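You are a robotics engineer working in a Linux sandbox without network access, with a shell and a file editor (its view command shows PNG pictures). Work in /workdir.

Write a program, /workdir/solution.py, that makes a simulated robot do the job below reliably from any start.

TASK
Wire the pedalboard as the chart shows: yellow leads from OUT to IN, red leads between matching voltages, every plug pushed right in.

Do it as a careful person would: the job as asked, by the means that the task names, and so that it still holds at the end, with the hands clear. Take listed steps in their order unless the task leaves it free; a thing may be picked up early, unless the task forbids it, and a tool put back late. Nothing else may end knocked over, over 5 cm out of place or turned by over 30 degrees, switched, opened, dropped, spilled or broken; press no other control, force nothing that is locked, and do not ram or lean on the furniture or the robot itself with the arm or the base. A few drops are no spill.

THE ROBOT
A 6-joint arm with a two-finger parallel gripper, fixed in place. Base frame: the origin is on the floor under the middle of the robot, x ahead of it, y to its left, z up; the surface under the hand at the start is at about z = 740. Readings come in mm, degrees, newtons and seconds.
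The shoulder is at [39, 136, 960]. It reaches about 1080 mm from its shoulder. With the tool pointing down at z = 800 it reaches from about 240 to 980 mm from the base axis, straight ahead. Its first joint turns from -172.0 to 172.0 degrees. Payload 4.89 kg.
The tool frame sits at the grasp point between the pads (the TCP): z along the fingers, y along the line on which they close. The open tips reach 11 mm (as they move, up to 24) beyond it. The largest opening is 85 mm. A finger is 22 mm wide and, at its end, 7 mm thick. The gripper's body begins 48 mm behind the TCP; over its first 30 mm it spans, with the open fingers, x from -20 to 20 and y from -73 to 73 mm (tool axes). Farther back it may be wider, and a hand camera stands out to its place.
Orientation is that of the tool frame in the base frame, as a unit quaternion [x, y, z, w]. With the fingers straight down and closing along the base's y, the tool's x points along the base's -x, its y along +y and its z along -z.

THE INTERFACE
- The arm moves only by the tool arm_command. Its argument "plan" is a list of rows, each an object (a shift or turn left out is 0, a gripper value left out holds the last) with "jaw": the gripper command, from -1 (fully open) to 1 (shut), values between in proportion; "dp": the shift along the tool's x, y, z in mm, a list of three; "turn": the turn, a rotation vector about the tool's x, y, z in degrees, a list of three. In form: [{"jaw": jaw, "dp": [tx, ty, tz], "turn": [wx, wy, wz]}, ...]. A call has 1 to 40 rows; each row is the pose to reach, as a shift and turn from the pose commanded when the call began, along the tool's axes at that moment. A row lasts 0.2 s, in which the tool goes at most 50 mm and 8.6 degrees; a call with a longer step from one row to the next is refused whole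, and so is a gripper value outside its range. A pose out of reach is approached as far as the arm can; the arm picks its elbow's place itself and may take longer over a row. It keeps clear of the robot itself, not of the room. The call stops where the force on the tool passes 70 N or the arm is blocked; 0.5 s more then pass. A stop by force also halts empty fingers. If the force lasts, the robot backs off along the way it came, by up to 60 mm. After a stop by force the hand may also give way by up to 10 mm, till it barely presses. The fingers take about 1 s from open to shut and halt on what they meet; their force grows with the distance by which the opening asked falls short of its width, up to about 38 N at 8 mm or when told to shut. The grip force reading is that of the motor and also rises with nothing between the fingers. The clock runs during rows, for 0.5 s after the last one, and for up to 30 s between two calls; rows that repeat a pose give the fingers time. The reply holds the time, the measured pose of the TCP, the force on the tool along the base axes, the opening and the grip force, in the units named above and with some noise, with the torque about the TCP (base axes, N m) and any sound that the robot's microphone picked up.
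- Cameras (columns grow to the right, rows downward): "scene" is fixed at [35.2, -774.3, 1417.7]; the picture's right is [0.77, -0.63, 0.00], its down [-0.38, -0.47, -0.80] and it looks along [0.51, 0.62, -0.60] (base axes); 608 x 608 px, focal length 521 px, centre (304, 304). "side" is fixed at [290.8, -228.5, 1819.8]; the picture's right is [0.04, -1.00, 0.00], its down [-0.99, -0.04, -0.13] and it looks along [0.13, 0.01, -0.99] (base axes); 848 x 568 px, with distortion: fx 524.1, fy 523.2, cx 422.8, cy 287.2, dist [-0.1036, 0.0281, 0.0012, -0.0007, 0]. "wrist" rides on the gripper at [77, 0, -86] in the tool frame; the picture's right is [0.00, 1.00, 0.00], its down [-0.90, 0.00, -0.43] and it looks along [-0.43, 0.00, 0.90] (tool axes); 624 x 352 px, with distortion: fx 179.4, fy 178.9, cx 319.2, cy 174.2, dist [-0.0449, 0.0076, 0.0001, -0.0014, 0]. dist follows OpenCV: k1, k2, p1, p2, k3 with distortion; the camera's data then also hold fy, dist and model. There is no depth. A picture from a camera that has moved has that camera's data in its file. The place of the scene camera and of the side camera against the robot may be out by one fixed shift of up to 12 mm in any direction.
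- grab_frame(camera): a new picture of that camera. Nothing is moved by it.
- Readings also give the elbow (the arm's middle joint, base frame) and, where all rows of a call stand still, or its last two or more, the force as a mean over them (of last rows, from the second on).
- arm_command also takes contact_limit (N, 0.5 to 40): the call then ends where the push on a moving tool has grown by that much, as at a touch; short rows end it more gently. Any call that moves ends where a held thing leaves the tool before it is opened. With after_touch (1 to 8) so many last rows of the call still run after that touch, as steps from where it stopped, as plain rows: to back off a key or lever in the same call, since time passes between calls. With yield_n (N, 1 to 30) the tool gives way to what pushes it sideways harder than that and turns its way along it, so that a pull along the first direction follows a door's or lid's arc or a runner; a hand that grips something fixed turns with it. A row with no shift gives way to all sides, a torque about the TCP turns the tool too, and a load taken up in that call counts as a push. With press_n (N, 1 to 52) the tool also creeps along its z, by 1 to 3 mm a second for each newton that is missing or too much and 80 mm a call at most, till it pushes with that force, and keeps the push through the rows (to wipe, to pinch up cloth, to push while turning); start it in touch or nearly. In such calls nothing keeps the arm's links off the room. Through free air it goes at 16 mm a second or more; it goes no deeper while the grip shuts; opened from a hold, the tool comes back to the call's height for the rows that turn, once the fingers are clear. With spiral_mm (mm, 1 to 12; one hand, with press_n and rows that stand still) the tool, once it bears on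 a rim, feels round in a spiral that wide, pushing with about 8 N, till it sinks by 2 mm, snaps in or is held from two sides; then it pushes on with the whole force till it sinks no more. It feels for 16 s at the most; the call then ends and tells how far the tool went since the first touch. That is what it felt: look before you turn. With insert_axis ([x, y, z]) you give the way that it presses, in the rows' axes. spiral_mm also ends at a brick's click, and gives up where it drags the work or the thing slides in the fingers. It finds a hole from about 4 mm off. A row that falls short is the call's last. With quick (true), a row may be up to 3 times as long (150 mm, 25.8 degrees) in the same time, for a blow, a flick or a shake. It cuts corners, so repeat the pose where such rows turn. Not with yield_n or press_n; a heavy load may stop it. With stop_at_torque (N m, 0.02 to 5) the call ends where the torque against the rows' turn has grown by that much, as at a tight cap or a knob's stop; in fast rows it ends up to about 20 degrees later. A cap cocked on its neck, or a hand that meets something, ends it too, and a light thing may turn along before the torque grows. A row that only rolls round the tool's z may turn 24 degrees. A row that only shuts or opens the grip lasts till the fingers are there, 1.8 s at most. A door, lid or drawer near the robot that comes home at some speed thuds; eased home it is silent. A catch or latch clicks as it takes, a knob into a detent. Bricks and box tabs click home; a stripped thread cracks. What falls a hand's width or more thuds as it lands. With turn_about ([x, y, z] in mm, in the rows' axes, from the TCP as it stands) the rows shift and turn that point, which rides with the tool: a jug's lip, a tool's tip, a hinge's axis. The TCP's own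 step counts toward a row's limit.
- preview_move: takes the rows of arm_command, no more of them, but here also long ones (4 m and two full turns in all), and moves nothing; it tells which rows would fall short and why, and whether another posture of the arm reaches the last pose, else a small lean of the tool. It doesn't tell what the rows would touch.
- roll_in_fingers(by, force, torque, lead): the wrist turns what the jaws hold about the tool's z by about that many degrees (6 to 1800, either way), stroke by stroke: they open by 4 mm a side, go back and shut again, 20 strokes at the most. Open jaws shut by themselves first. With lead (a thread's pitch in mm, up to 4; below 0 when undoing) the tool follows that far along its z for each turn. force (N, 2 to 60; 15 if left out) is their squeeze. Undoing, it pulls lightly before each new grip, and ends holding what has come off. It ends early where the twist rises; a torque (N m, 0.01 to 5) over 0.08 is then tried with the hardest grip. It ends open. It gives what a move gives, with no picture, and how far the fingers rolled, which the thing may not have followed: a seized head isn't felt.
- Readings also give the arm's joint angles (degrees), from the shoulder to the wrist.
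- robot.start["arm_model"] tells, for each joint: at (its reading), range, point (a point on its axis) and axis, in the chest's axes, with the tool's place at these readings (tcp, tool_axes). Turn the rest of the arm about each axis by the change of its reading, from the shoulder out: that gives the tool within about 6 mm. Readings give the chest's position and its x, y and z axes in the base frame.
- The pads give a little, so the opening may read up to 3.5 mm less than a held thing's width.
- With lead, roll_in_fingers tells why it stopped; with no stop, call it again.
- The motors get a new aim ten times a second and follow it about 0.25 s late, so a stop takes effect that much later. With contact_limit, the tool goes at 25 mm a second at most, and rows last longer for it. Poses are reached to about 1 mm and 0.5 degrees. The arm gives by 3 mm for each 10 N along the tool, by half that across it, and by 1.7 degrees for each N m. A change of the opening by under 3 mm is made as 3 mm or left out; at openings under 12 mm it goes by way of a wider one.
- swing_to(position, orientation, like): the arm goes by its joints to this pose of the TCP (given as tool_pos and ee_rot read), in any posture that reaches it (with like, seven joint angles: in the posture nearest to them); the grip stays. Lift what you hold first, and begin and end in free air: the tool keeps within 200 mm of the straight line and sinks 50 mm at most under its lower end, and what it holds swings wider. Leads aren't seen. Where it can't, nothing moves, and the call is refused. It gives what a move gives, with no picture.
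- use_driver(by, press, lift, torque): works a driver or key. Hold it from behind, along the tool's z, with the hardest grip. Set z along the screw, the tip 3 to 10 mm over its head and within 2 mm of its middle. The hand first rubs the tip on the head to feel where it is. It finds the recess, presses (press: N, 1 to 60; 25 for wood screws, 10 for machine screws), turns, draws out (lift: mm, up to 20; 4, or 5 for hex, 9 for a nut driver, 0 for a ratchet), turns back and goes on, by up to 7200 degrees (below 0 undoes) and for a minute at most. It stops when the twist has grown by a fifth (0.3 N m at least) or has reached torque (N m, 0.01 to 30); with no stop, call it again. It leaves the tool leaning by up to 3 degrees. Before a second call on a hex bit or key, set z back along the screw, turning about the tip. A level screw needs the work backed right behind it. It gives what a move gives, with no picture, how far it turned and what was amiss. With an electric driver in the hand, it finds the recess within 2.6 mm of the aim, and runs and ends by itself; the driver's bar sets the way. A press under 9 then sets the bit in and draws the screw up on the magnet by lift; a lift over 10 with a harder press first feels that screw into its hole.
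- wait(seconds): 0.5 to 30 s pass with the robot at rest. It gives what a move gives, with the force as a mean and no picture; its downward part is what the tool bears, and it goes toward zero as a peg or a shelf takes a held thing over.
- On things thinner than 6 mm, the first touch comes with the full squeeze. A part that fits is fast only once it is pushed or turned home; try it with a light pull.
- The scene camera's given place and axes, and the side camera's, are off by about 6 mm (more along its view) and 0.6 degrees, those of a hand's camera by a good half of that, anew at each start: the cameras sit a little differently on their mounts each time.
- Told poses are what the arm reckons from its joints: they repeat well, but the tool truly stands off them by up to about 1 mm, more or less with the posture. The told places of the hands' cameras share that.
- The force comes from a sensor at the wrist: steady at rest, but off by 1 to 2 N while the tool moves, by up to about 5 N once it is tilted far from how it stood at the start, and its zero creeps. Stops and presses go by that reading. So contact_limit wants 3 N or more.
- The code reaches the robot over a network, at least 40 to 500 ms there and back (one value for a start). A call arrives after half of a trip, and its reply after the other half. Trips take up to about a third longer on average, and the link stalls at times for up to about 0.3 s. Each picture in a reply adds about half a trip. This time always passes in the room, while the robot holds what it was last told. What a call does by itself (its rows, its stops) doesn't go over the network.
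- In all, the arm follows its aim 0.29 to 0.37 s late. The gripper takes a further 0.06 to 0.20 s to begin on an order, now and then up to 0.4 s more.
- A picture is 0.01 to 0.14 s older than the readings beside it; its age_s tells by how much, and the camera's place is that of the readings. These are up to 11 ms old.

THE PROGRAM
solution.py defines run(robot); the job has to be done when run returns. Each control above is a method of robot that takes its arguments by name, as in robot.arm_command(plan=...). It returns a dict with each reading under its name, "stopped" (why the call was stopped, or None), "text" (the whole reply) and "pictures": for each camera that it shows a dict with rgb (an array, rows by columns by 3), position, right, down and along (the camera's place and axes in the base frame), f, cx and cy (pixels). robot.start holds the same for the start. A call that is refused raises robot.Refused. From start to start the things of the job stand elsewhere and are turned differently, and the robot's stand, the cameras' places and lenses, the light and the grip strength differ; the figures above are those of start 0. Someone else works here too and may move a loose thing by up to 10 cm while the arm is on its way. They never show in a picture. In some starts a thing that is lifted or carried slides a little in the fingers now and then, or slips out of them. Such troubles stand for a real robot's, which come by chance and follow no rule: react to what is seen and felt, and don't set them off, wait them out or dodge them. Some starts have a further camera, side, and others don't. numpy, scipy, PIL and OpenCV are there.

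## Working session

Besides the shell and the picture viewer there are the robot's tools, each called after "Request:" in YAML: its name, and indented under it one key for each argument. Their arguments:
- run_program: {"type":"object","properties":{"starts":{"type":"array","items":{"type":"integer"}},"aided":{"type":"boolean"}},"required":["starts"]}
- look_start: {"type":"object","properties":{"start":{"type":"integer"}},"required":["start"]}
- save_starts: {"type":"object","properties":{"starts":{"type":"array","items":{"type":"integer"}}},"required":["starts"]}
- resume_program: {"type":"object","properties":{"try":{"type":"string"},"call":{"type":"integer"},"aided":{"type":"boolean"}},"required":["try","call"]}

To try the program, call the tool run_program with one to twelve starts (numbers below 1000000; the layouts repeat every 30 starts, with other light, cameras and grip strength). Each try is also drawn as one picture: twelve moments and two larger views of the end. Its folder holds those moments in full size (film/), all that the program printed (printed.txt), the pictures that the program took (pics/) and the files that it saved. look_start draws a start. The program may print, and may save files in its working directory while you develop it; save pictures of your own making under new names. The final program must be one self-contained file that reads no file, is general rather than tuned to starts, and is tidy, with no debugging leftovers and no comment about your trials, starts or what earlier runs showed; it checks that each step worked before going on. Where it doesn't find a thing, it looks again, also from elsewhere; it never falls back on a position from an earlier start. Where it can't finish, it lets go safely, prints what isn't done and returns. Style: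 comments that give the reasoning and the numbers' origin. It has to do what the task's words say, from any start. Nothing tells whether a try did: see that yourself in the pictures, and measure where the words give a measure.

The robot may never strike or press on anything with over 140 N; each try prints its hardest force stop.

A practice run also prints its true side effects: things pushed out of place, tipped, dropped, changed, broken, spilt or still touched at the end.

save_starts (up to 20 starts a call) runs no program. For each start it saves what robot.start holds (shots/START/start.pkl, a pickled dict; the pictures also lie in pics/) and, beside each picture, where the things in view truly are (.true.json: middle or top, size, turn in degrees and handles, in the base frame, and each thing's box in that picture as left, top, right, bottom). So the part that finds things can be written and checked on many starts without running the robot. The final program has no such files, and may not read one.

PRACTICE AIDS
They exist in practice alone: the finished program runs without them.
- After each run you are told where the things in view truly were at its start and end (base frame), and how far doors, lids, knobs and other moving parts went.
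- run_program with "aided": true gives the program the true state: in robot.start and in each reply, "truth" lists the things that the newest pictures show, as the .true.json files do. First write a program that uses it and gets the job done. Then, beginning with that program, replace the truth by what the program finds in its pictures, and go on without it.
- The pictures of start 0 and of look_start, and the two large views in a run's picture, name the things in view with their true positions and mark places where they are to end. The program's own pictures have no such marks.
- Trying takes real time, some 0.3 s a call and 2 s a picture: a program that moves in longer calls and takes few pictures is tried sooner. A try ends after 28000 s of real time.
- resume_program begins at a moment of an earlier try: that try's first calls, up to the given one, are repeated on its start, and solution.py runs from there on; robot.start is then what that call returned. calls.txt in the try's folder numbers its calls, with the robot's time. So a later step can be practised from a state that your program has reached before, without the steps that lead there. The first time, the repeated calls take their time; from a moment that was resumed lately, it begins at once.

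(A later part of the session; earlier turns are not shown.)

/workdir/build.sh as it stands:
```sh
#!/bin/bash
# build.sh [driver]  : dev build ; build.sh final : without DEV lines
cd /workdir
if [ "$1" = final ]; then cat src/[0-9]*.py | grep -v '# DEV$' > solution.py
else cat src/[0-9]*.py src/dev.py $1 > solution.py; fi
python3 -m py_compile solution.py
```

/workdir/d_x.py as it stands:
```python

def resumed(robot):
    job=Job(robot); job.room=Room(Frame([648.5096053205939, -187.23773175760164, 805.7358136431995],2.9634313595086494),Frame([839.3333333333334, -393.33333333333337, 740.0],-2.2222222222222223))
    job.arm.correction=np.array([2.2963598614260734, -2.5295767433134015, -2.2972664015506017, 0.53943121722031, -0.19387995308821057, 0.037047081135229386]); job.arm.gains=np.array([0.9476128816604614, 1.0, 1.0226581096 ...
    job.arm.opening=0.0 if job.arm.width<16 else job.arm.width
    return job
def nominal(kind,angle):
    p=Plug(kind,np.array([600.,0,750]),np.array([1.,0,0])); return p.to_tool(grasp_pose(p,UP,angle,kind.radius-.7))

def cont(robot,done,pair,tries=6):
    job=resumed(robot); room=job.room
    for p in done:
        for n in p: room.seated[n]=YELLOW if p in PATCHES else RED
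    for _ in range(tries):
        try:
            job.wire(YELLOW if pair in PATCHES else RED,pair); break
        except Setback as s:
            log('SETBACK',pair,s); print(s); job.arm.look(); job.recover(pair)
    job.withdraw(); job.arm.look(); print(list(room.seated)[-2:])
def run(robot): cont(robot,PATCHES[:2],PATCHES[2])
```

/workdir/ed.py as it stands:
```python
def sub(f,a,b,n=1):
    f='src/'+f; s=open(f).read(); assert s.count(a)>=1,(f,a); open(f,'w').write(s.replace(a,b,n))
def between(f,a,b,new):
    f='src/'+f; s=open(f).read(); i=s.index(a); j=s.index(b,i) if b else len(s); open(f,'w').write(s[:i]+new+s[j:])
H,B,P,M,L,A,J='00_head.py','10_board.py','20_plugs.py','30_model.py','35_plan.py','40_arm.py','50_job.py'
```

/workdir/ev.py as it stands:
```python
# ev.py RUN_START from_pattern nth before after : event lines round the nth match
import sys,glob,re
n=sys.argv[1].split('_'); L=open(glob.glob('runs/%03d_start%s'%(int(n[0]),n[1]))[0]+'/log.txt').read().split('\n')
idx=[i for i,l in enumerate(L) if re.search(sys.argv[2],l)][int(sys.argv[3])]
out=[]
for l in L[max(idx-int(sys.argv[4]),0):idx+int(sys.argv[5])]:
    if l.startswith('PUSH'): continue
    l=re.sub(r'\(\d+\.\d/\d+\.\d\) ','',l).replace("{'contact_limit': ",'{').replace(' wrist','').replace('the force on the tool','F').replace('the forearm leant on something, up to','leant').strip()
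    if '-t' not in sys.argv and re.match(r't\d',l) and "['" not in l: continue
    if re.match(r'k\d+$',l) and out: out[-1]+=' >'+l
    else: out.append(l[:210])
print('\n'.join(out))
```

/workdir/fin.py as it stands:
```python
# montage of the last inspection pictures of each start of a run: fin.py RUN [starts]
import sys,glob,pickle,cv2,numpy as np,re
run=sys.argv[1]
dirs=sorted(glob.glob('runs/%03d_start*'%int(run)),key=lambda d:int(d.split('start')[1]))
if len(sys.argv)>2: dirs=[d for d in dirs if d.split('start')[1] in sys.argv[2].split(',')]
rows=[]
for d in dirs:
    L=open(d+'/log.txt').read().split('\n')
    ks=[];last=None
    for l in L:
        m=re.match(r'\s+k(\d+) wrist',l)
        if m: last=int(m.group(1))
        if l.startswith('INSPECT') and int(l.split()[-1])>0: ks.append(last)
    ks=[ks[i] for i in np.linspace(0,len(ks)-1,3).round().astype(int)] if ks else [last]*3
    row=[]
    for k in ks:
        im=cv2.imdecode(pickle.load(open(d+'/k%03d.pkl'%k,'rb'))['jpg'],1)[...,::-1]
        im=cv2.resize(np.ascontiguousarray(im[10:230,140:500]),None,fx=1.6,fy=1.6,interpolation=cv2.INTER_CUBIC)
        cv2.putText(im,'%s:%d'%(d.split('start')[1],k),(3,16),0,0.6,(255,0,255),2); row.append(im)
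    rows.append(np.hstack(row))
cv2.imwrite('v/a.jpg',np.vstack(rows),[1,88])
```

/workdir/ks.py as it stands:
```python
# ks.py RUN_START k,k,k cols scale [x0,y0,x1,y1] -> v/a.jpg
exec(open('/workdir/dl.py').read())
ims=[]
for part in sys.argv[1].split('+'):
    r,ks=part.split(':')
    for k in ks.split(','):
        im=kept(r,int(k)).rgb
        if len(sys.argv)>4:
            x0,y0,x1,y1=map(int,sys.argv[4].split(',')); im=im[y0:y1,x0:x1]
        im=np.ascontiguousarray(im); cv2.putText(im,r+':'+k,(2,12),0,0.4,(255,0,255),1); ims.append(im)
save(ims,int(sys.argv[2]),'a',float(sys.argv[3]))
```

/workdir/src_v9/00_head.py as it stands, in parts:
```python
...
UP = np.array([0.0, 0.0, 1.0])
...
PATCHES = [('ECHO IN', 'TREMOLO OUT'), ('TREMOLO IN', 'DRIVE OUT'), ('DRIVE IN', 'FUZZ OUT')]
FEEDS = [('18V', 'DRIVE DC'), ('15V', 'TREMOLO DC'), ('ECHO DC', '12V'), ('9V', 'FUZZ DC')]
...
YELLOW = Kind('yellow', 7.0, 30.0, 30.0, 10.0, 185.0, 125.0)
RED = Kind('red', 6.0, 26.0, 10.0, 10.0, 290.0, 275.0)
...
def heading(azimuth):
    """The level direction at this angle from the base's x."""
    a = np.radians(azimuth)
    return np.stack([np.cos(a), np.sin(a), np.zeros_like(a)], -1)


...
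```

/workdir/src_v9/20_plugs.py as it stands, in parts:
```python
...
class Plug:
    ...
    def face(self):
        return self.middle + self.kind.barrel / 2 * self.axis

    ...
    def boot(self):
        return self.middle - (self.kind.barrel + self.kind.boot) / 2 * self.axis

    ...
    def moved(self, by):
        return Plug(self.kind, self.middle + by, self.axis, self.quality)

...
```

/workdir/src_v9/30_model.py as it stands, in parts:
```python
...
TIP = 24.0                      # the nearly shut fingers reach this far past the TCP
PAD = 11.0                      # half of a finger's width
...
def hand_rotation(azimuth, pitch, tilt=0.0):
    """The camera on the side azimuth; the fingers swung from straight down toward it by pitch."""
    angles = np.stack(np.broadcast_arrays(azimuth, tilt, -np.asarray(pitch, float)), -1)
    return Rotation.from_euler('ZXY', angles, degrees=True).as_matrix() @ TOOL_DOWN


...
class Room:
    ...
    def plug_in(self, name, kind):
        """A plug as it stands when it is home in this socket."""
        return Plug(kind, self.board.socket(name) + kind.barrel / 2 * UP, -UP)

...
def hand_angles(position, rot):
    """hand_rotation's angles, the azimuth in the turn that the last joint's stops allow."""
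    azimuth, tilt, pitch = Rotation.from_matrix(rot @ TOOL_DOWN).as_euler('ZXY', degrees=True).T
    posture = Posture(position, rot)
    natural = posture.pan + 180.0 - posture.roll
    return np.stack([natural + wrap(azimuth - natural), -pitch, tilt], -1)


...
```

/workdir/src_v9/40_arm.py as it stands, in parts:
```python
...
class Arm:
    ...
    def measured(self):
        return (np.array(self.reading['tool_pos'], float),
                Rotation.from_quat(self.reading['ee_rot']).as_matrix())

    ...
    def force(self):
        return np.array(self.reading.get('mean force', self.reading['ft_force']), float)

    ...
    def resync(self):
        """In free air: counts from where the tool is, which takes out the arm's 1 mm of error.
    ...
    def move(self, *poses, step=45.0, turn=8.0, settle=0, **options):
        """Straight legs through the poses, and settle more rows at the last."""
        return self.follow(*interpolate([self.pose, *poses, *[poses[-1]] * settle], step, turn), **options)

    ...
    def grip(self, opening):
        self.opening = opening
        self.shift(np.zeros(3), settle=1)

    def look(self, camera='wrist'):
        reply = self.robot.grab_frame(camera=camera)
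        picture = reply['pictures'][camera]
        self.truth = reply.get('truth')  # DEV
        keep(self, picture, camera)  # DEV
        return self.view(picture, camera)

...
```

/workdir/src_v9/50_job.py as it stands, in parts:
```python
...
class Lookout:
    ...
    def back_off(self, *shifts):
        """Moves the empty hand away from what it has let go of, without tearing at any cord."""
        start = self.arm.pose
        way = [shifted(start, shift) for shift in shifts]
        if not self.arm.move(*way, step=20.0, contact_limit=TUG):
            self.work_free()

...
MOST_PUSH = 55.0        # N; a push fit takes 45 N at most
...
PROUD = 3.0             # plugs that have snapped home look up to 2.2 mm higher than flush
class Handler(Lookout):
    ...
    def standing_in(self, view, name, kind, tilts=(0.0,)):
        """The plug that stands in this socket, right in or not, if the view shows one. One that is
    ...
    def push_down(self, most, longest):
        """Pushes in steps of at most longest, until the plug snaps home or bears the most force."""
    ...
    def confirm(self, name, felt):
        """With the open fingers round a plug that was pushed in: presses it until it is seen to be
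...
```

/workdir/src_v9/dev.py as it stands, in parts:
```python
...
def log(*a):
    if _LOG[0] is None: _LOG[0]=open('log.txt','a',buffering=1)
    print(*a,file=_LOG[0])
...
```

```bash
cd /workdir; for d in runs/035_*; do echo "$d snaps $(grep -c 'heard.*snap' $d/log.txt) setbacks $(grep -c '^SETBACK' $d/log.txt) partner $(grep -c '^PARTNER' $d/log.txt) miss $(grep -c '^MISS' $d/log.txt) probes $(grep -c '^PROBE' $d/log.txt) press $(grep -c '^PRESS' $d/log.txt) put $(grep -c '^PUT' $d/log.txt) leant $(grep -o 'leant on something, up to [0-9]*' $d/log.txt | awk '{print $NF}' | sort -n | tail -1) inspect $(grep '^INSPECT' $d/log.txt | awk '{print $(NF-1)}' | sort -g | tail -1 | cut -c1-4) none $(grep '^INSPECT' $d/log.txt | grep -c None)"; done; python3 fin.py 35 1217,1218,1219,1220,1222,1223
```

```text
runs/035_start1217 snaps 14 setbacks 0 partner 11 miss 0 probes 12 press 7 put 2 leant  inspect 1.87 none 1
runs/035_start1218 snaps 14 setbacks 0 partner 20 miss 0 probes 11 press 9 put 2 leant  inspect 2.12 none 3
runs/035_start1219 snaps 14 setbacks 0 partner 18 miss 0 probes 11 press 8 put 0 leant  inspect 3.37 none 0
runs/035_start1220 snaps 14 setbacks 0 partner 24 miss 1 probes 13 press 6 put 0 leant  inspect 6.87 none 1
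runs/035_start1222 snaps 14 setbacks 0 partner 25 miss 2 probes 11 press 8 put 0 leant 13 inspect 4.87 none 0
runs/035_start1223 snaps 14 setbacks 0 partner 21 miss 2 probes 12 press 6 put 0 leant 4 inspect 2.12 none 2
runs/035_start1224 snaps 14 setbacks 0 partner 16 miss 0 probes 11 press 9 put 0 leant  inspect 0.87 none 1
runs/035_start1225 snaps 13 setbacks 0 partner 17 miss 0 probes 12 press 8 put 1 leant 9 inspect 1.62 none 2
runs/035_start1227 snaps 14 setbacks 0 partner 14 miss 0 probes 11 press 5 put 1 leant  inspect 2.62 none 0
runs/035_start1229 snaps 14 setbacks 1 partner 18 miss 0 probes 12 press 7 put 0 leant 29 inspect 2.37 none 2
runs/035_start1243 snaps 14 setbacks 0 partner 17 miss 0 probes 11 press 7 put 2 leant  inspect 2.37 none 2
```

View /workdir/runs/035_start1229/film.png

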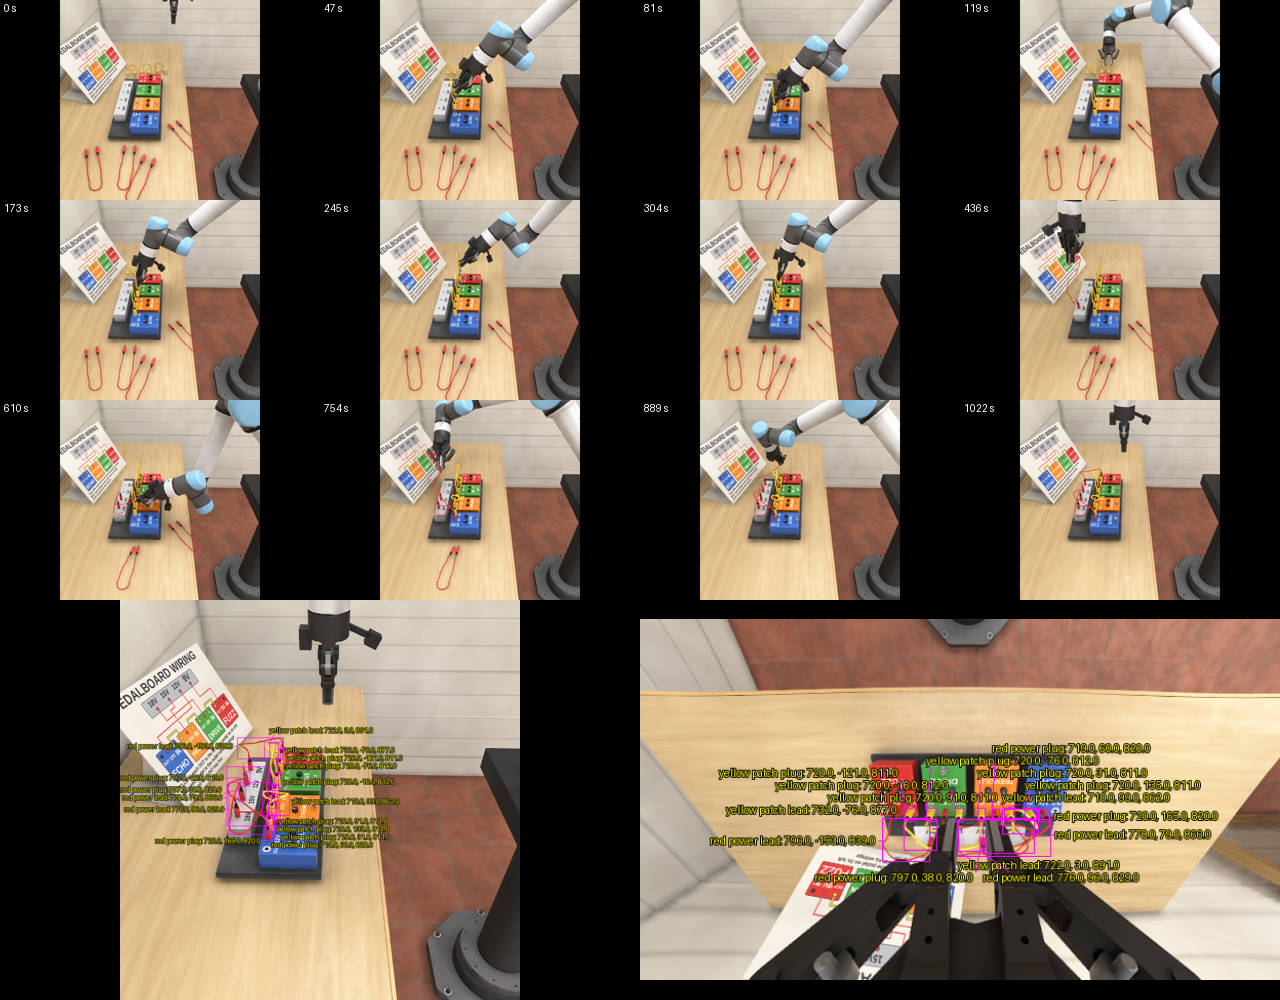

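```bash
cd /workdir && grep -E 'heard|^STANDING|^PRESS|^FELT|^INSPECT' runs/035_start1225/log.txt | sed -E 's/.*(heard[^]]*).*/\1/' | cut -c1-70 | tr '\n' '|' | fold -w 4000; echo; ls runs/035_start1225 | grep -v '^k' | head; ls runs/035_start1225/film | head -30
```

```text
STANDING ECHO IN 0 -21.375 0.9 0.94 |STANDING TREMOLO OUT 0 -11.125 -0.1 0.89 |PRESS 7.5|heard: snap'|FELT 0.7|STANDING TREMOLO OUT 0 -0.875 -0.4 0.63 |STANDING ECHO IN 0 -20.875 0.1 0.95 |heard: snap'|STANDING ECHO IN 0 -0.375 1.3 0.77 |STANDING TREMOLO IN 0 -21.875 -0.5 0.8 |STANDING DRIVE OUT 0 -11.625 0.0 0.85 |PRESS 7.1|heard: snap'|FELT 2.0|STANDING DRIVE OUT 0 -0.875 -0.1 0.92 |STANDING TREMOLO IN 0 -20.625 -0.1 0.86 |STANDING TREMOLO IN 0 -10.875 0.3 0.84 |PRESS 7.5|heard: snap'|FELT 1.4|STANDING TREMOLO IN 0 -0.875 1.0 0.81 |STANDING DRIVE IN 0 -21.375 -0.8 1.05 |heard: snap'|STANDING FUZZ OUT 0 -0.375 -1.8 0.91 |STANDING DRIVE IN 0 -20.625 -0.5 0.82 |heard: snap'|STANDING DRIVE IN 0 -0.125 -0.3 0.93 |heard: snap'|STANDING 18V 0 -0.125 0.1 1.03 |heard: snap'|STANDING DRIVE DC 0 -0.625 -0.6 1.05 |heard: snap'|STANDING 15V 0 -0.375 -0.0 0.95 |heard: snap'|STANDING TREMOLO DC 0 -0.375 0.2 0.72 |heard: snap'|STANDING ECHO DC 0 -0.875 0.8 0.98 |STANDING 12V 0 -3.625 -0.3 1.02 |PRESS 7.5|heard: snap'|FELT 1.1|STANDING 12V 0 -0.375 -0.5 0.98 |heard: snap'|STANDING 9V 0 -0.625 0.4 1.04 |STANDING FUZZ DC 0 -2.875 -1.4 0.78 |PRESS 2.4|STANDING FUZZ DC 0 -3.125 -1.6 0.79 |PRESS 2.4|STANDING FUZZ DC 0 -3.125 -1.6 0.79 |PRESS 2.4|STANDING FUZZ DC 0 -3.125 -1.7 0.75 |STANDING FUZZ DC 0 -1.625 -0.7 0.77 |PRESS 2.7|STANDING FUZZ DC 0 -2.125 -1.1 0.78 |STANDING ECHO IN 0 -2.125 4.4 0.28 |STANDING TREMOLO IN 0 -1.875 -2.8 0.48 |STANDING TREMOLO DC 0 -0.625 1.5 0.23 |STANDING ECHO DC 0 -0.375 1.7 0.67 |STANDING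 TREMOLO OUT 0 -1.375 -0.1 0.71 |STANDING ECHO IN 0 -1.125 1.4 0.87 |STANDING DRIVE OUT 0 -1.375 -1.0 0.78 |STANDING TREMOLO IN 0 -1.125 0.7 0.8 |STANDING TREMOLO DC 0 -0.375 -0.9 0.86 |STANDING ECHO DC 0 -0.625 1.2 0.96 |INSPECT TREMOLO OUT 1.375 2|INSPECT ECHO IN 1.125 0|INSPECT DRIVE OUT 1.375 0|INSPECT TREMOLO IN 1.125 0|STANDING DRIVE OUT 0 -0.375 0.1 0.8 |STANDING TREMOLO IN 0 -0.375 1.1 0.93 |STANDING FUZZ OUT 0 -0.625 -1.2 0.83 |STANDING DRIVE IN 0 -0.375 0.8 0.77 |STANDING DRIVE DC 0 -0.375 0.2 0.97 |STANDING FUZZ DC 0 -0.875 -0.1 0.47 |INSPECT FUZZ OUT 0.625 1|INSPECT DRIVE IN 0.375 0|STANDING 15V 0 -1.625 -1.5 0.53 |STANDING 12V 0 -0.375 -0.8 0.68 |INSPECT 18V None 2|INSPECT DRIVE DC 0.375 0|INSPECT 15V 1.625 0|INSPECT TREMOLO DC 0.375 0|INSPECT ECHO DC 0.375 0|INSPECT 12V 0.375 0|STANDING 12V 0 -1.125 -0.7 0.65 |INSPECT 9V None 2|INSPECT FUZZ DC 0.875 0|
calls.txt
film
film.png
log.txt
pics
printed.txt
solution.py
00_0s.png
01_47s.png
02_80s.png
03_117s.png
04_168s.png
05_238s.png
06_334s.png
07_457s.png
08_639s.png
09_751s.png
10_894s.png
11_1025s.png
```

View /workdir/v/a.jpg

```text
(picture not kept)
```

```bash
cd /workdir && n=$(grep -n 'STANDING FUZZ DC' runs/035_start1225/log.txt | head -1 | cut -d: -f1); sed -n "$((n-32)),$((n+62))p" runs/035_start1225/log.txt | sed -E 's/\([0-9.]+\/[0-9.]+\) //' | cut -c1-170; grep CAL runs/035_start1225/log.txt
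```

```text
   t822 14r  p [678.9, -340.8, 820.9] F [-0.6, 1.1, -0.6] w 23.5 e0.8/0.37 
   k097 wrist
FIT 2 (343 14 -60.8 az256 el0 q1.03)
   t826 16r  p [690.4, -331.6, 812.3] F [-0.9, 1.2, -1.1] w 23.5 e0.9/0.07 
   k098 wrist
FIT 3 (342 14 -60.4 az257 el0 q1.04)
GRASP 5.1 [256.  32.  -0.] 58.0 True 
   t828 2r  p [689.6, -332.4, 780.5] F [-1.4, 0.9, -1.0] w 23.5 e1.2/0.15 
   t829 4r {'contact_limit': 8.0} p [689.6, -332.2, 766.3] F [-1.7, 1.5, -0.5] w 23.5 e0.7/0.15 
   t831 2r  p [689.5, -332.2, 766.2] F [-1.5, 1.5, -0.7] w 11.9 e0.8/0.15 
   t834 4r {'contact_limit': 7.0} p [693.7, -318.0, 826.1] F [-1.6, 1.0, -1.2] w 11.9 e0.7/0.15 
   t848 17r {'contact_limit': 7.0} p [754.2, -91.5, 1059.1] F [-0.6, 0.3, -0.6] w 11.9 e1.2/0.21 
   t850 7r {'contact_limit': 7.0} p [754.2, -91.7, 1059.5] F [-0.1, -0.7, 0.1] w 11.9 e0.9/0.20 
   t855 5r {'contact_limit': 7.0} p [774.0, -131.1, 979.3] F [0.5, -0.7, 0.9] w 11.9 e0.9/0.37 
   t860 7r {'contact_limit': 7.0} p [657.5, -168.0, 943.5] F [0.2, -0.7, 0.6] w 11.9 e0.7/0.37 
   t865 5r {'contact_limit': 7.0} p [657.7, -168.0, 842.7] F [0.5, -0.3, 1.1] w 11.9 e0.8/0.37 
   t866 3r  p [657.7, -167.9, 842.6] F [0.4, -0.4, 1.2] w 11.9 e0.8/0.37 
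   k099 wrist
HOLD 0.875 
   t868 3r  p [657.8, -167.8, 838.2] F [-1.7, 1.6, 3.5] w 11.9 e0.7/0.17 
   t869 2r  p [657.7, -167.9, 835.7] F [-2.7, 2.4, 7.8] w 11.9 e1.6/0.18 
PROBE 0 0 2.5 [-0.4  0.  -4.4] [-3.1  2.8  6.6]
   t870 3r  p [657.7, -167.7, 833.3] F [0.1, 1.3, 10.9] w 11.9 e4.1/0.71 
PUSH 2.4 [-0.3  1.7  9.7] False
   t872 3r  p [656.9, -167.3, 832.0] F [-1.1, 2.4, 19.2] w 11.9 e6.7/1.19 
PUSH 3.7 [-1.4  2.8 18. ] False
   t873 2r  p [657.3, -167.2, 832.3] F [-1.2, 2.5, 5.1] w 11.9 e0.9/0.20 
   k100 wrist
HOLD 0.125 
   t875 2r  p [657.2, -167.1, 832.3] F [0.2, -0.2, 1.4] w 20.4 e0.9/0.42 
   t876 3r  p [664.1, -166.0, 860.4] F [0.2, -0.5, 0.6] w 20.7 e1.2/0.23 
   k101 wrist
STANDING FUZZ DC 0 -2.875 -1.4 0.78 
   t879 10r  p [678.8, -159.3, 862.6] F [0.3, -0.0, 0.0] w 20.7 e1.3/0.05 
   t881 2r  p [679.3, -158.4, 863.0] F [1.1, 1.6, 1.0] w 2.4 e1.4/0.24 
PRESS 2.4
   t882 2r  p [678.8, -159.4, 862.9] F [0.5, 0.1, 0.5] w 20.1 e1.4/0.24 
   t885 9r  p [664.6, -165.6, 860.9] F [0.4, -0.6, 1.1] w 20.1 e1.0/0.33 
   k102 wrist
STANDING FUZZ DC 0 -3.125 -1.6 0.79 
   t888 10r  p [678.4, -158.8, 862.7] F [0.4, -0.4, 0.4] w 20.1 e0.9/0.14 
   t890 2r  p [678.8, -158.3, 863.0] F [1.4, 0.6, 0.9] w 2.4 e1.0/0.27 
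PRESS 2.4
   t891 2r  p [678.3, -159.2, 863.0] F [0.9, -0.2, 0.4] w 20.1 e0.9/0.27 
   t894 9r  p [664.2, -166.0, 860.8] F [0.3, -0.3, 0.6] w 20.1 e1.0/0.16 
   k103 wrist
STANDING FUZZ DC 0 -3.125 -1.6 0.79 
   t896 10r  p [678.7, -158.8, 862.4] F [0.5, -0.4, 0.3] w 20.1 e1.3/0.16 
   t898 2r  p [679.1, -158.3, 862.8] F [1.8, 1.0, 1.6] w 2.4 e1.3/0.27 
PRESS 2.4
   t900 2r  p [678.6, -159.2, 862.8] F [1.1, -0.2, 1.2] w 20.1 e1.2/0.27 
   t902 9r  p [664.2, -166.1, 861.1] F [0.5, -0.4, 0.4] w 20.1 e1.0/0.40 
   k104 wrist
STANDING FUZZ DC 0 -3.125 -1.7 0.75 
   t904 5r  p [658.8, -168.3, 832.7] F [0.3, -0.2, 0.9] w 20.1 e1.0/0.40 
   t906 2r  p [658.5, -167.2, 832.7] F [-0.7, 1.6, 1.3] w 11.9 e1.0/0.24 
   t910 6r {'contact_limit': 18.0} p [658.8, -168.4, 922.5] F [0.9, 0.1, 1.0] w 11.9 e1.2/0.40 
   k105 wrist
HOLD -1.375 
   t912 2r {'contact_limit': 12.0} p [634.0, -168.0, 922.3] F [1.1, 0.0, 0.4] w 11.9 e0.3/0.40 
   t916 6r {'contact_limit': 12.0} p [633.2, -167.2, 841.0] F [0.6, -0.3, 0.7] w 11.9 e0.4/0.40 
   t918 2r {'contact_limit': 12.0} p [658.0, -167.8, 840.6] F [1.0, -0.8, 0.7] w 11.9 e0.4/0.40 
   t919 3r  p [658.1, -167.0, 837.1] F [-1.4, 1.6, 2.8] w 11.9 e1.2/0.32 
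   t920 2r  p [658.4, -167.3, 834.6] F [-1.2, 3.1, 6.4] w 11.9 e1.8/0.47 
PROBE 0 0 2.5 [ 0.4  0.7 -4.1] [-2.2  3.9  5.7]
   t922 3r  p [658.2, -167.0, 831.8] F [0.0, 0.6, 10.3] w 11.9 e4.2/0.61 
PUSH 2.8 [-1.   1.4  9.6] False
   t923 3r  p [658.1, -166.9, 830.7] F [-0.4, 1.4, 18.7] w 11.6 e7.0/1.13 
PUSH 3.9 [-1.4  2.2 18. ] False
   t924 2r  p [658.5, -166.8, 831.0] F [2.3, 1.7, 1.7] w 11.6 e1.4/0.08 
   k106 wrist
HOLD -0.125 
   t926 2r  p [657.8, -167.7, 830.9] F [0.8, 0.2, 1.0] w 20.7 e1.1/0.08 
   t927 3r  p [664.3, -165.3, 860.4] F [0.0, -0.6, 0.6] w 20.7 e1.0/0.08 
   k107 wrist
STANDING FUZZ DC 0 -1.625 -0.7 0.77 
   t930 10r  p [677.9, -158.0, 861.6] F [-0.1, 0.0, 0.1] w 20.7 e0.5/0.28 
   t931 2r  p [678.8, -157.4, 862.3] F [1.4, 1.2, 1.1] w 2.7 e1.5/0.39 
PRESS 2.7
   t933 2r  p [678.4, -158.3, 861.2] F [0.8, 0.6, 1.0] w 20.1 e0.8/0.17 
   t936 9r  p [663.6, -165.0, 861.1] F [0.7, -0.2, 1.2] w 20.1 e0.3/0.23 
   k108 wrist
STANDING FUZZ DC 0 -2.125 -1.1 0.78 
   t938 3r {'contact_limit': 7.0} p [629.4, -181.6, 894.2] F [0.8, -0.5, 0.8] w 20.1 e0.9/0.24 
   t944 3r {'contact_limit': 12.0} p [629.1, -181.6, 995.1] F [0.5, -0.5, 0.9] w 20.1 e0.9/0.23 
   t946 8r  p [611.8, -88.8, 961.5] F [0.6, -2.0, 1.2] w 20.1 e0.6/0.20 
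   t950 5r {'contact_limit': 12.0} p [600.4, -22.4, 938.0] F [0.2, -1.3, -0.2] w 20.1 e0.2/0.12 
   t951 4r  p [590.6, 30.7, 920.3] F [-0.2, 0.2, -0.6] w 20.1 e1.1/0.08 
   t954 4r {'contact_limit': 12.0} p [581.4, 83.8, 900.7] F [-0.2, 0.6, -0.9] w 20.1 e0.7/0.25 
   t956 3r  p [576.7, 110.3, 891.3] F [-0.4, 1.0, -0.9] w 20.1 e0.8/0.36 
   k109 wrist
STANDING ECHO IN 0 -2.125 4.4 0.28 
STANDING TREMOLO IN 0 -1.875 -2.8 0.48 
STANDING TREMOLO DC 0 -0.625 1.5 0.23 
STANDING ECHO DC 0 -0.375 1.7 0.67 
CAL [ 6.791e+02 -6.000e-01  8.052e+02] -0.8 [-0.   4.   0.   0.3  0.1 -0.2] 54 0.12
```

```bash
cd /workdir && cat src/40_arm.py
```

```text
# ---------------------------------------------------------------------------------------------
# The robot.
# ---------------------------------------------------------------------------------------------
class Setback(Exception):
    """A step didn't work; whoever catches this looks again and makes a new plan."""


class Caught(Exception):
    """The hand is caught in a cord, and could get free only by tearing at it."""


class Arm:
    """Absolute poses on top of the robot's relative rows. pose is the one last commanded."""

    def __init__(self, robot):
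        self.robot = robot
        self.reading = robot.start
        self.pose = self.measured
        self.opening = OPEN
        self.astray = False         # whether the robot's commanded pose may be off ours
        self.tare = np.zeros(3)     # the force reading with nothing touched
        self.snapped = False        # whether a plug was heard to snap home since this was reset
        self.correction, self.gains = np.zeros(6), 1.0      # of the hand camera

    @property
    def measured(self):
        return (np.array(self.reading['tool_pos'], float),
                Rotation.from_quat(self.reading['ee_rot']).as_matrix())

    @property
    def force(self):
        return np.array(self.reading.get('mean force', self.reading['ft_force']), float)

    @property
    def load(self):
        return self.force - self.tare

    @property
    def width(self):
        return self.reading['gripper_width']

    def rows(self, positions, rots):
        position, rot = self.pose
        turns = Rotation.from_matrix(rot.T @ rots).as_rotvec(degrees=True)
        return [{'dp': shift.tolist(), 'turn': turn.tolist(), 'jaw': 1.0 - 2.0 * self.opening / OPEN}
                for shift, turn in zip((positions - position) @ rot, turns)]

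    def command(self, positions, rots, **options):
        """One call. True if it ran through all of its rows."""
        try:
            self.reading = self.robot.arm_command(plan=self.rows(positions, rots), **options)
        except self.robot.Refused as refusal:
            raise Setback(f'a move was refused ({refusal})') from None
        self.snapped |= any(line.startswith('heard') and 'snap' in line
                            for line in self.reading['text'].splitlines())
        whole = not self.reading['stopped'] and 'out of reach' not in self.reading['text']
        self.pose = positions[-1], rots[-1]
        if not whole or 'press_n' in options:
            self.pose, self.astray = self.measured, True
        trace(self, len(positions), options)  # DEV
        return whole

    def resync(self):
        """In free air: counts from where the tool is, which takes out the arm's 1 mm of error.

        After a stop our commanded pose may be off the robot's, turn and all.
        """
        if self.astray:
            self.shift(np.zeros(3), settle=2)
            log('RESYNC', (self.measured[0] - self.pose[0]).round(1))  # DEV
        self.pose = self.measured if self.astray else (self.measured[0], self.pose[1])
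        self.astray = False

    def follow(self, positions, rots, **options):
        """Any number of rows. True if the arm got through them without a stop."""
        while len(positions):
            # A call takes 40 rows, and a row's turn is ambiguous from half a turn on.
            turned = Rotation.from_matrix(self.pose[1].T @ rots[:40]).magnitude() > np.radians(170)
            count = np.argmax(turned) if turned.any() else 40
            if not self.command(positions[:count], rots[:count], **options):
                return False
            positions, rots = positions[count:], rots[count:]
        return True

    def move(self, *poses, step=45.0, turn=8.0, settle=0, **options):
        """Straight legs through the poses, and settle more rows at the last."""
        return self.follow(*interpolate([self.pose, *poses, *[poses[-1]] * settle], step, turn), **options)

    def shift(self, by, **options):
        return self.move((self.pose[0] + by, self.pose[1]), **options)

    def grip(self, opening):
        self.opening = opening
        self.shift(np.zeros(3), settle=1)

    def look(self, camera='wrist'):
        reply = self.robot.grab_frame(camera=camera)
        picture = reply['pictures'][camera]
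        self.truth = reply.get('truth')  # DEV
        keep(self, picture, camera)  # DEV
        return self.view(picture, camera)

    def view(self, picture, camera):
        if camera != 'wrist':
            return View(picture)
        return View(picture, (self.measured, self.width), self.correction, self.gains)
```

```bash
cd /workdir && python3 - <<'E'
import glob,re,collections
import numpy as np
W=collections.defaultdict(list)
for d in sorted(glob.glob('runs/03[135]_start*')+glob.glob('runs/022_start*')):
    L=open(d+'/log.txt').read().split('\n'); last=None
    for i,l in enumerate(L):
        if l.startswith('STANDING'): last=l
        if l.startswith('PRESS'):
            w=float(l.split()[1]); name=re.match(r'STANDING (.*?) -?\d+ -?\d',last).group(1)
            kind='y' if re.search('IN|OUT',name) else ('dc' if 'DC' in name else 'o')
            F=re.search(r'F (\[.*?\])',L[i-1]).group(1)
            W[kind].append(w)
            if not 6.5<w<8: print(d[5:],name,w,F,last[-22:])
for k,v in W.items(): print(k,len(v),np.percentile(v,[0,5,25,50,75,95,100]))
E
python3 ks.py 35_1225:101,102,107,108,99,100 3 3 220,90,420,290
```

```text
022_start46 15V 8.0 [0.9, -0.1, 1.2] 5V 0 -2.875 -0.2 1.04 
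022_start54 ECHO DC 8.0 [-2.1, 0.6, 0.8] 9.    0.   18.] tilt 3
022_start54 12V 8.0 [-0.8, 0.3, 0.0] t [30. 77. 19.] tilt 3
031_start134 ECHO DC 8.1 [-2.2, -2.2, 0.1] DC 0 -3.125 -0.2 1.05 
031_start134 12V 8.1 [-0.2, -1.4, 1.8] 2V 0 -3.375 -1.1 0.79 
031_start62 9V 8.0 [-0.0, 1.4, 2.8]  9V 0 -3.125 0.4 0.91 
031_start64 FUZZ DC 1.5 [0.6, 0.7, 0.3] DC 0 -4.125 -0.8 0.87 
031_start64 FUZZ DC 1.5 [0.7, 0.4, -0.0] DC 0 -4.375 -0.9 0.87 
031_start64 FUZZ DC 1.5 [0.6, 0.2, -0.2] DC 0 -4.625 -0.9 0.88 
031_start88 12V 8.0 [-0.4, -0.1, 0.2] 12V 0 -4.375 0.6 1.05 
031_start88 9V 8.0 [-0.3, -0.9, 1.6]  9V 0 -3.375 0.1 1.03 
033_start1206 15V 8.2 [-0.1, 1.9, -1.6] 15V 0 -3.375 0.3 0.93 
033_start1212 ECHO DC 8.0 [-2.1, 1.2, -0.9]  DC 0 -4.375 0.3 0.98 
033_start1216 18V 0.0 [0.4, -0.3, 0.3] V 0 -11.375 -7.0 1.04 
035_start1220 15V 6.4 [0.6, 0.3, 0.0] 15V 0 -7.125 0.6 0.88 
035_start1225 FUZZ DC 2.4 [1.1, 1.6, 1.0] DC 0 -2.875 -1.4 0.78 
035_start1225 FUZZ DC 2.4 [1.4, 0.6, 0.9] DC 0 -3.125 -1.6 0.79 
035_start1225 FUZZ DC 2.4 [1.8, 1.0, 1.6] DC 0 -3.125 -1.6 0.79 
035_start1225 FUZZ DC 2.7 [1.4, 1.2, 1.1] DC 0 -1.625 -0.7 0.77 
035_start1243 18V 8.1 [1.2, 1.0, 2.5] 18V 0 -3.625 0.1 0.97 
y 126 [6.8 7.1 7.3 7.6 7.6 7.8 7.8]
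o 79 [0.  6.7 7.1 7.3 7.6 8.  8.2]
dc 100 [1.5 2.4 7.2 7.3 7.6 7.8 8.1]
(1200, 1800, 3)
```

View /workdir/v/a.jpg

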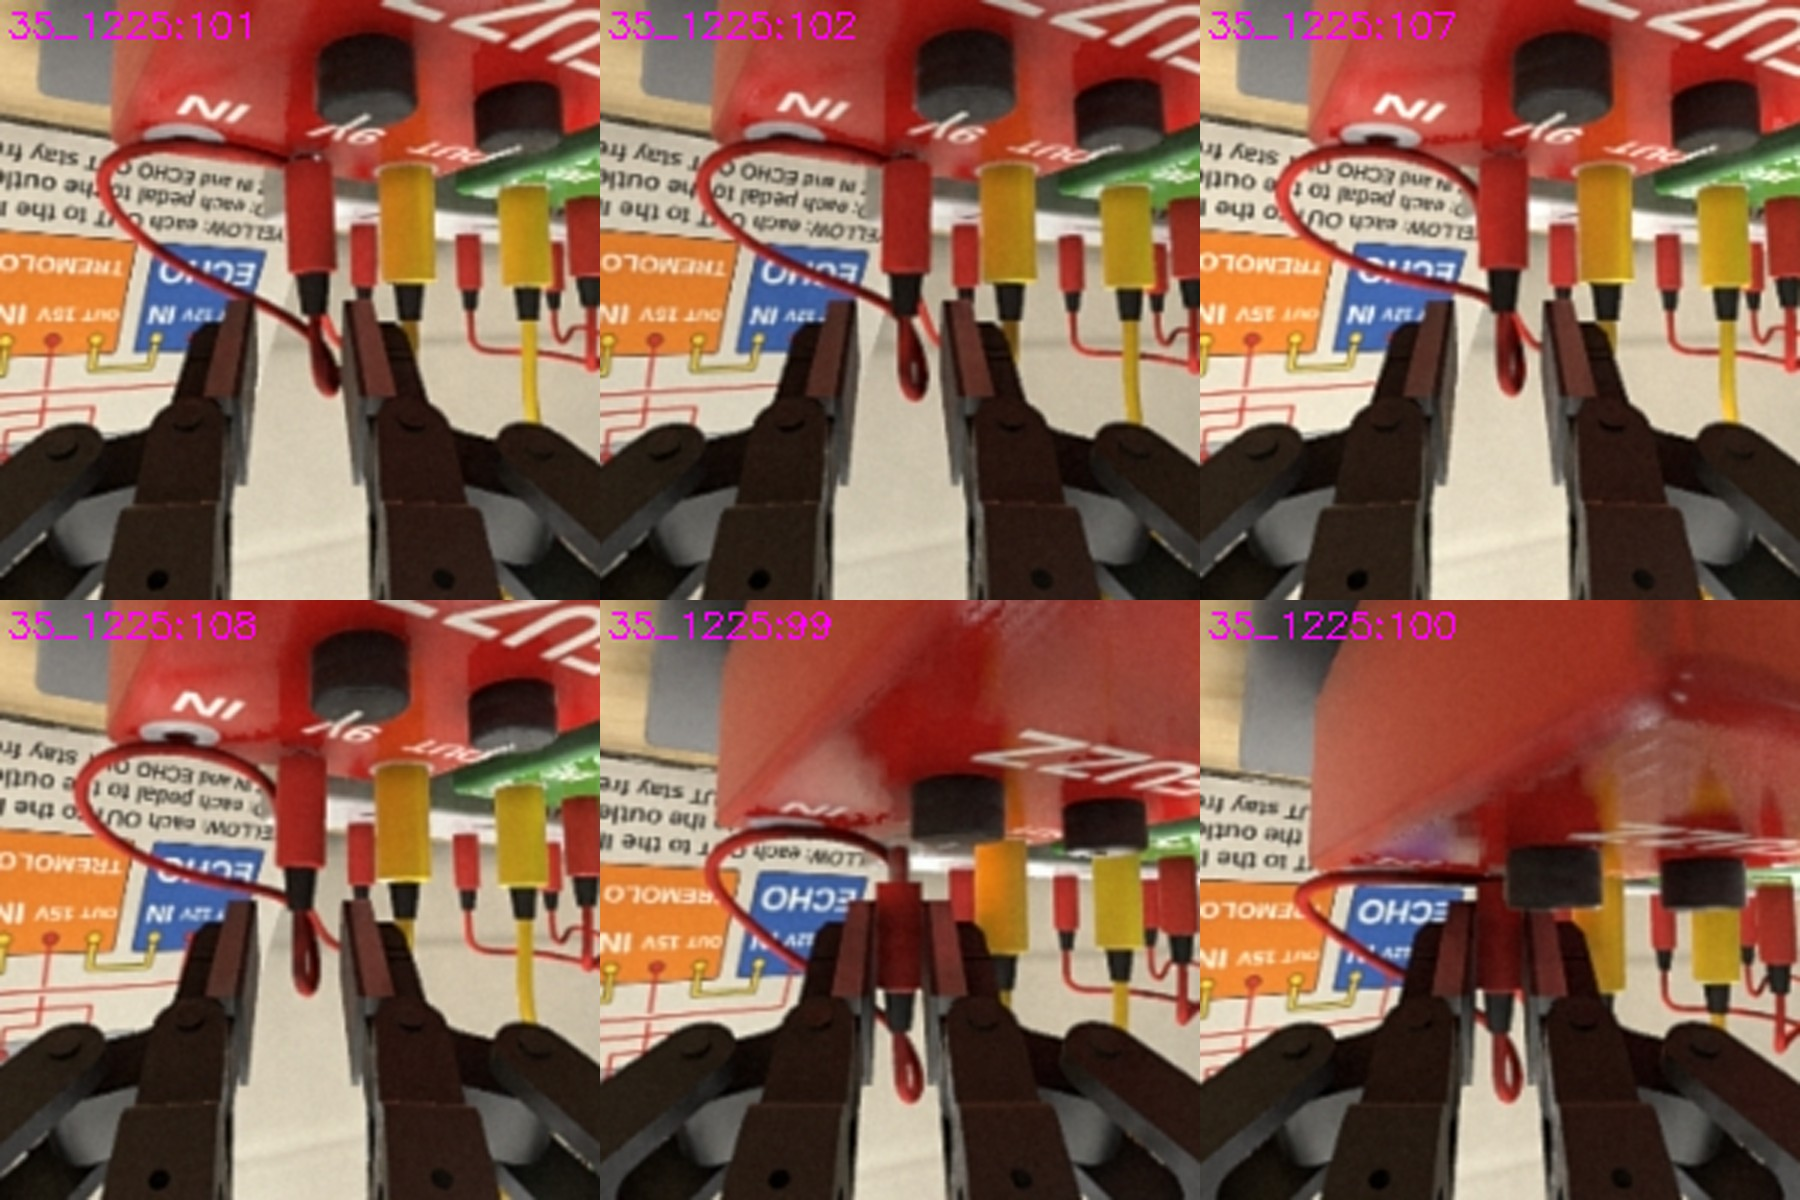

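```bash
cd /workdir && python3 - <<'E'
from ed import *
between(J,"        for attempt in range(4):\n            self.move(beside_boot","\n\n# ---------------------------------------------------------------------------------------------\n# The job.",'''        pressed = False
        for attempt in range(4):
            self.move(beside_boot, step=20.0, turn=5.0, settle=1)
            plug = self.standing_in(arm.look(), name, home.kind) or felt
            # Without a snap it has to have borne the hardest push, and to look flush.
            most = PROUD if arm.snapped else PROUD / 2 if pressed else -np.inf
            right_in = plug and (plug.middle - home.middle)[2] < most
            if right_in or not plug or attempt == 3:
                return right_in, plug
            felt = self.press_home(plug)
            pressed = felt is not None

    def press_home(self, plug):
        """Shut on the boot, the fingers bear on the barrel's shoulder, and can push with any force.

        They lean just enough for the cord to pass the palm, with their lower corners on the axis,
        or farther on if the cord has tilted the plug out of their reach.
        Returns the plug as they leave it; None if they found no boot.
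        """
        arm, opening, felt = self.arm, self.arm.opening, None
        lean, shoulder = hand_angles(*arm.pose)[0], plug.tail - plug.kind.boot * UP
        rot, corner = hand_rotation(lean, -20.0), (PAD - 1, 0, TIP)
        for farther in (0.0, 2.5, 5.0):
            self.move((shoulder + 3 * UP + farther * heading(lean) - rot @ corner, rot), step=10.0, turn=5.0, settle=2)
            arm.tare, arm.snapped = arm.force, False
            arm.grip(0.0)
            width = arm.width
            log('PRESS', width, farther)  # DEV
            if 4.5 < width < 10:        # on the boot, not on the cord or the barrel
                self.push_down(MOST_PUSH, 4.0)
                felt = plug.moved((arm.measured[0] + rot @ corner - shoulder)[2] * UP)
                log('FELT', round(felt.face[2] - self.room.board.origin[2], 1))  # DEV
            arm.grip(opening)
            if width > 4.5:
                break
        return felt
''')
E
cat mkres.py d_cont.py; grep -n -E ' 92[4-9]| 93[0-2]' runs/035_start1225/calls.txt | cut -c1-120; head -3 runs/035_start1225/calls.txt | cut -c1-200
```

```text
# mkres.py RUN_START : prelude for resumed drivers (board, camera, chart from the run's first pictures)
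exec(open('/workdir/dl.py').read())
r=sys.argv[1]; s=int(r.split('_')[1])%30
o,f,co,cf=pickle.load(open('boards.pkl','rb'))[s]
V=[kept(r,k) for k in (1,2,3,4)]; b,corr,n,e=calibrate(V,Frame(o,f)); g=white_balance(V,b)
print(f'''
def resumed(robot):
    job=Job(robot); job.room=Room(Frame({b.origin.tolist()},{b.facing}),Frame({co.tolist()},{cf}))
    job.arm.correction=np.array({corr.tolist()}); job.arm.gains=np.array({g.tolist()},np.float32)
    job.arm.opening=0.0 if job.arm.width<16 else job.arm.width
    return job
def nominal(kind,angle):
    p=Plug(kind,np.array([600.,0,750]),np.array([1.,0,0])); return p.to_tool(grasp_pose(p,UP,angle,kind.radius-.7))
''')
def cont(robot,done,pair,tries=6):
    job=resumed(robot); room=job.room
    for p in done:
        for n in p: room.seated[n]=YELLOW if p in PATCHES else RED
    for _ in range(tries):
        try:
            job.wire(YELLOW if pair in PATCHES else RED,pair); break
        except Setback as s:
            log('SETBACK',pair,s); print(s); job.arm.look(); job.recover(pair)
    job.withdraw(); job.arm.look(); print(list(room.seated)[-2:])
466:466 924.2 s arm_command
467:467 924.2 s grab_frame
468:468 925.6 s arm_command
469:469 927.0 s arm_command
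470:470 927.1 s grab_frame
471:471 929.9 s arm_command
472:472 931.4 s arm_command
1 3.3 s arm_command
2 3.4 s grab_frame
3 6.3 s arm_command
```

```bash
cd /workdir && python3 ev.py 35_1229 '^SETBACK' 0 32 32; for s in 1220 1222 1219; do echo == $s; grep -n -B6 -A12 -E '^INSPECT .* [3-9]\.[0-9]+ ' runs/035_start$s/log.txt | grep -v -E '^[0-9]+-   t' | cut -c1-100 | head -24; done
```

```text
k090
HOLD -0.125
PROBE 0 0 2.0 [ 0.9 -0.5 -3.9] [1.4 0.3 5.7]
t764 3r  p [797.3, -41.4, 834.9] F [0.8, -0.3, 7.0] w 11.9 e2.7/0.42 ['heard: snap'] >k091
STANDING 12V 0 -0.375 1.1 1.04 >k092
SCAN red -268 -14 ['(-271 -3 -59.5 az251 el0 q1.04)', '(-270 -22 -59.5 az262 el0 q1.03)'] >k093
FIT 2 (-271 -3 -61.9 az251 el-1 q0.91) >k094
SLIDE (-271 -5 -59.5 az250 el0 q0.85) ['(-271 -3 -59.5 az252 el0 q1.04)', '(-270 -22 -59.5 az262 el0 q1.03)'] [-35.2  25.5   0. ] >k095
SETBACK ('9V', 'FUZZ DC') there was no room to take the plug >k096
RESYNC [-0.   0.2 -1.9] >k097 >k098 >k099
SCAN red -271 -13 ['(-292 16 -59.5 az249 el0 q1.04)', '(-271 -22 -59.5 az262 el0 q1.04)'] >k100
FIT 2 (-271 -22 -61.1 az261 el1 q1.04) >k101
FIT 3 (-271 -23 -60.9 az261 el1 q1.04)
GRASP 10.1 [262.  54.  -0.] 36.0 True
LAY (322 14 -59.5 az255 el0 q1.00) >k102
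HOLD 0.875
PROBE 0 0 1.9 [ 0.7  0.  -4.2] [ 3.1 -0.9  4.6]
== 1220
762-STANDING TREMOLO IN 0 -3.125 0.3 0.57 
763-STANDING TREMOLO DC 0 -1.875 0.5 0.28 
764-STANDING ECHO DC 0 -1.375 0.5 0.71 
765-INSPECT ECHO IN 2.375 1
766-INSPECT TREMOLO OUT 2.625 0
767-INSPECT DRIVE OUT 2.875 0
768:INSPECT TREMOLO IN 3.125 0
773-   k121 wrist
774-STANDING DRIVE OUT 0 -1.625 5.8 0.44 
775-STANDING FUZZ OUT 0 -2.625 0.0 0.54 
776-STANDING DRIVE IN 0 -2.625 -0.0 0.49 
777-STANDING DRIVE DC 0 -6.875 2.4 0.34 
778-STANDING FUZZ DC 0 -1.375 0.7 0.16 
779-INSPECT FUZZ OUT 2.625 1
780-INSPECT DRIVE IN 2.625 0
--
803-STANDING TREMOLO OUT 0 -1.125 -0.5 0.69 
804-STANDING DRIVE OUT 0 -1.125 -0.1 0.81 
805-STANDING TREMOLO IN 0 -1.125 1.4 0.85 
806-STANDING FUZZ OUT 0 -0.625 -0.5 0.85 
807-STANDING DRIVE IN 0 -1.125 0.5 0.8 
808-STANDING TREMOLO DC 0 -0.375 -0.0 0.87 
809:INSPECT DRIVE DC 6.875 2
813-   k126 wrist
== 1222
796-   k117 wrist
797-STANDING ECHO IN 0 -0.375 -4.7 0.51 
798-STANDING DRIVE IN 0 -2.875 -0.4 0.43 
799-STANDING DRIVE DC 0 -4.875 0.1 0.46 
800-STANDING 15V 0 -0.625 0.0 0.53 
801-STANDING 12V 0 -1.625 0.0 0.66 
802:INSPECT DRIVE DC 4.875 2
806-   k118 wrist
807-STANDING DRIVE DC 0 -0.875 0.2 0.66 
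808-INSPECT 15V 0.625 0
809-INSPECT TREMOLO DC 1.625 0
810-INSPECT ECHO DC -0.125 0
811-INSPECT 12V 1.625 0
--
820-   k120 wrist
821-STANDING 9V 0 -1.375 0.5 0.51 
822-STANDING FUZZ DC 0 0.375 -3.4 -0.35 
823-INSPECT 9V 1.375 2
824:INSPECT FUZZ DC 3.125 0
827-   k121 wrist
== 1219
734-STANDING TREMOLO OUT 0 -1.875 2.3 0.45 
735-STANDING ECHO IN 0 -0.875 0.3 0.63 
736-STANDING DRIVE OUT 0 -3.375 2.0 0.41 
737-STANDING DRIVE IN 0 -2.625 -1.0 0.45 
738-STANDING DRIVE DC 0 -2.375 0.3 0.54 
739-STANDING ECHO DC 0 0.625 0.4 0.85 
740:INSPECT DRIVE OUT 3.375 1
744-   k111 wrist
745-STANDING DRIVE OUT 0 -0.125 4.3 0.51 
746-STANDING FUZZ OUT 0 -1.125 0.2 0.46 
747-STANDING DRIVE IN 0 -1.125 1.2 0.43 
748-STANDING DRIVE DC 0 -2.625 2.3 0.49 
749-STANDING FUZZ DC 0 -1.375 0.0 0.34 
750-INSPECT FUZZ OUT 1.125 1
751-INSPECT DRIVE IN 1.125 0
```

```bash
cd /workdir && python3 mkres.py 35_1225 > pre.py && (cat pre.py; cat <<'E'
def run(robot):
    job=resumed(robot); room=job.room
    for p in PATCHES+FEEDS:
        for n in p: room.seated[n]=YELLOW if p in PATCHES else RED
    del room.seated['FUZZ DC']
    job.arm.opening=20.0
    job.arm.resync()
    r=job.confirm('FUZZ DC',room.plug_in('FUZZ DC',RED).moved(2*UP)); print(r[0],job.arm.snapped)
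    job.back_off(10*UP-45*job.arm.pose[1][:,2])
E
) > d_x.py && ./build.sh d_x.py
```

```text
(no output)
```

Request:
resume_program:
  try: "035_start1225"
  call: 468
  aided: true

```text
start 1225: the program ran to its end; ended at 945 s after 12 calls; force stops 0; side effects: none; picture: runs/036_start1225/film.png
truly, at the start (base frame, mm): yellow patch lead middle [576.0, -375.0, 744.0]; yellow patch plug middle [520.0, -314.0, 747.0], turned 48.0 degrees; yellow patch plug middle [557.0, -295.0, 747.0], turned -169.0 degrees; yellow patch lead middle [641.0, -381.0, 744.0]; yellow patch plug middle [638.0, -298.0, 747.0], turned 8.0 degrees; yellow patch plug middle [679.0, -307.0, 747.0], turned 151.0 degrees; yellow patch lead middle [802.0, -382.0, 744.0]; yellow patch plug middle [756.0, -313.0, 747.0], turned 39.0 degrees; yellow patch plug middle [796.0, -300.0, 747.0], turned -178.0 degrees; red power lead middle [500.0, 353.0, 742.0]; red power plug middle [461.0, 265.0, 746.0], turned 1.0 degrees; red power plug middle [502.0, 256.0, 746.0], turned 155.0 degrees; red power lead middle [593.0, 379.0, 742.0]; red power plug middle [584.0, 283.0, 746.0], turned 19.0 degrees; red power plug middle [625.0, 288.0, 746.0], turned 173.0 degrees; red power lead middle [679.0, 407.0, 742.0]
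truly, at the end (base frame, mm): yellow patch lead middle [659.0, 113.0, 881.0]; yellow patch plug middle [681.0, 82.0, 811.0], turned 10.0 degrees; yellow patch plug middle [681.0, 127.0, 811.0], turned 5.0 degrees; yellow patch lead middle [683.0, 0.0, 891.0]; yellow patch plug middle [679.0, -24.0, 811.0], turned 9.0 degrees; yellow patch plug middle [679.0, 22.0, 811.0], turned 6.0 degrees; yellow patch lead middle [682.0, -100.0, 890.0]; yellow patch plug middle [677.0, -129.0, 811.0], turned 5.0 degrees; yellow patch plug middle [677.0, -84.0, 811.0], turned 5.0 degrees; red power lead middle [733.0, 70.0, 870.0]; red power plug middle [756.0, -32.0, 820.0], turned -135.0 degrees; red power plug middle [682.0, 157.0, 819.0], turned -167.0 degrees; red power lead middle [747.0, 83.0, 860.0]; red power plug middle [680.0, 52.0, 819.0], turned 137.0 degrees; red power plug middle [757.0, 28.0, 819.0], turned -95.0 degrees; red power lead middle [700.0, 46.0, 859.0]
True True
```

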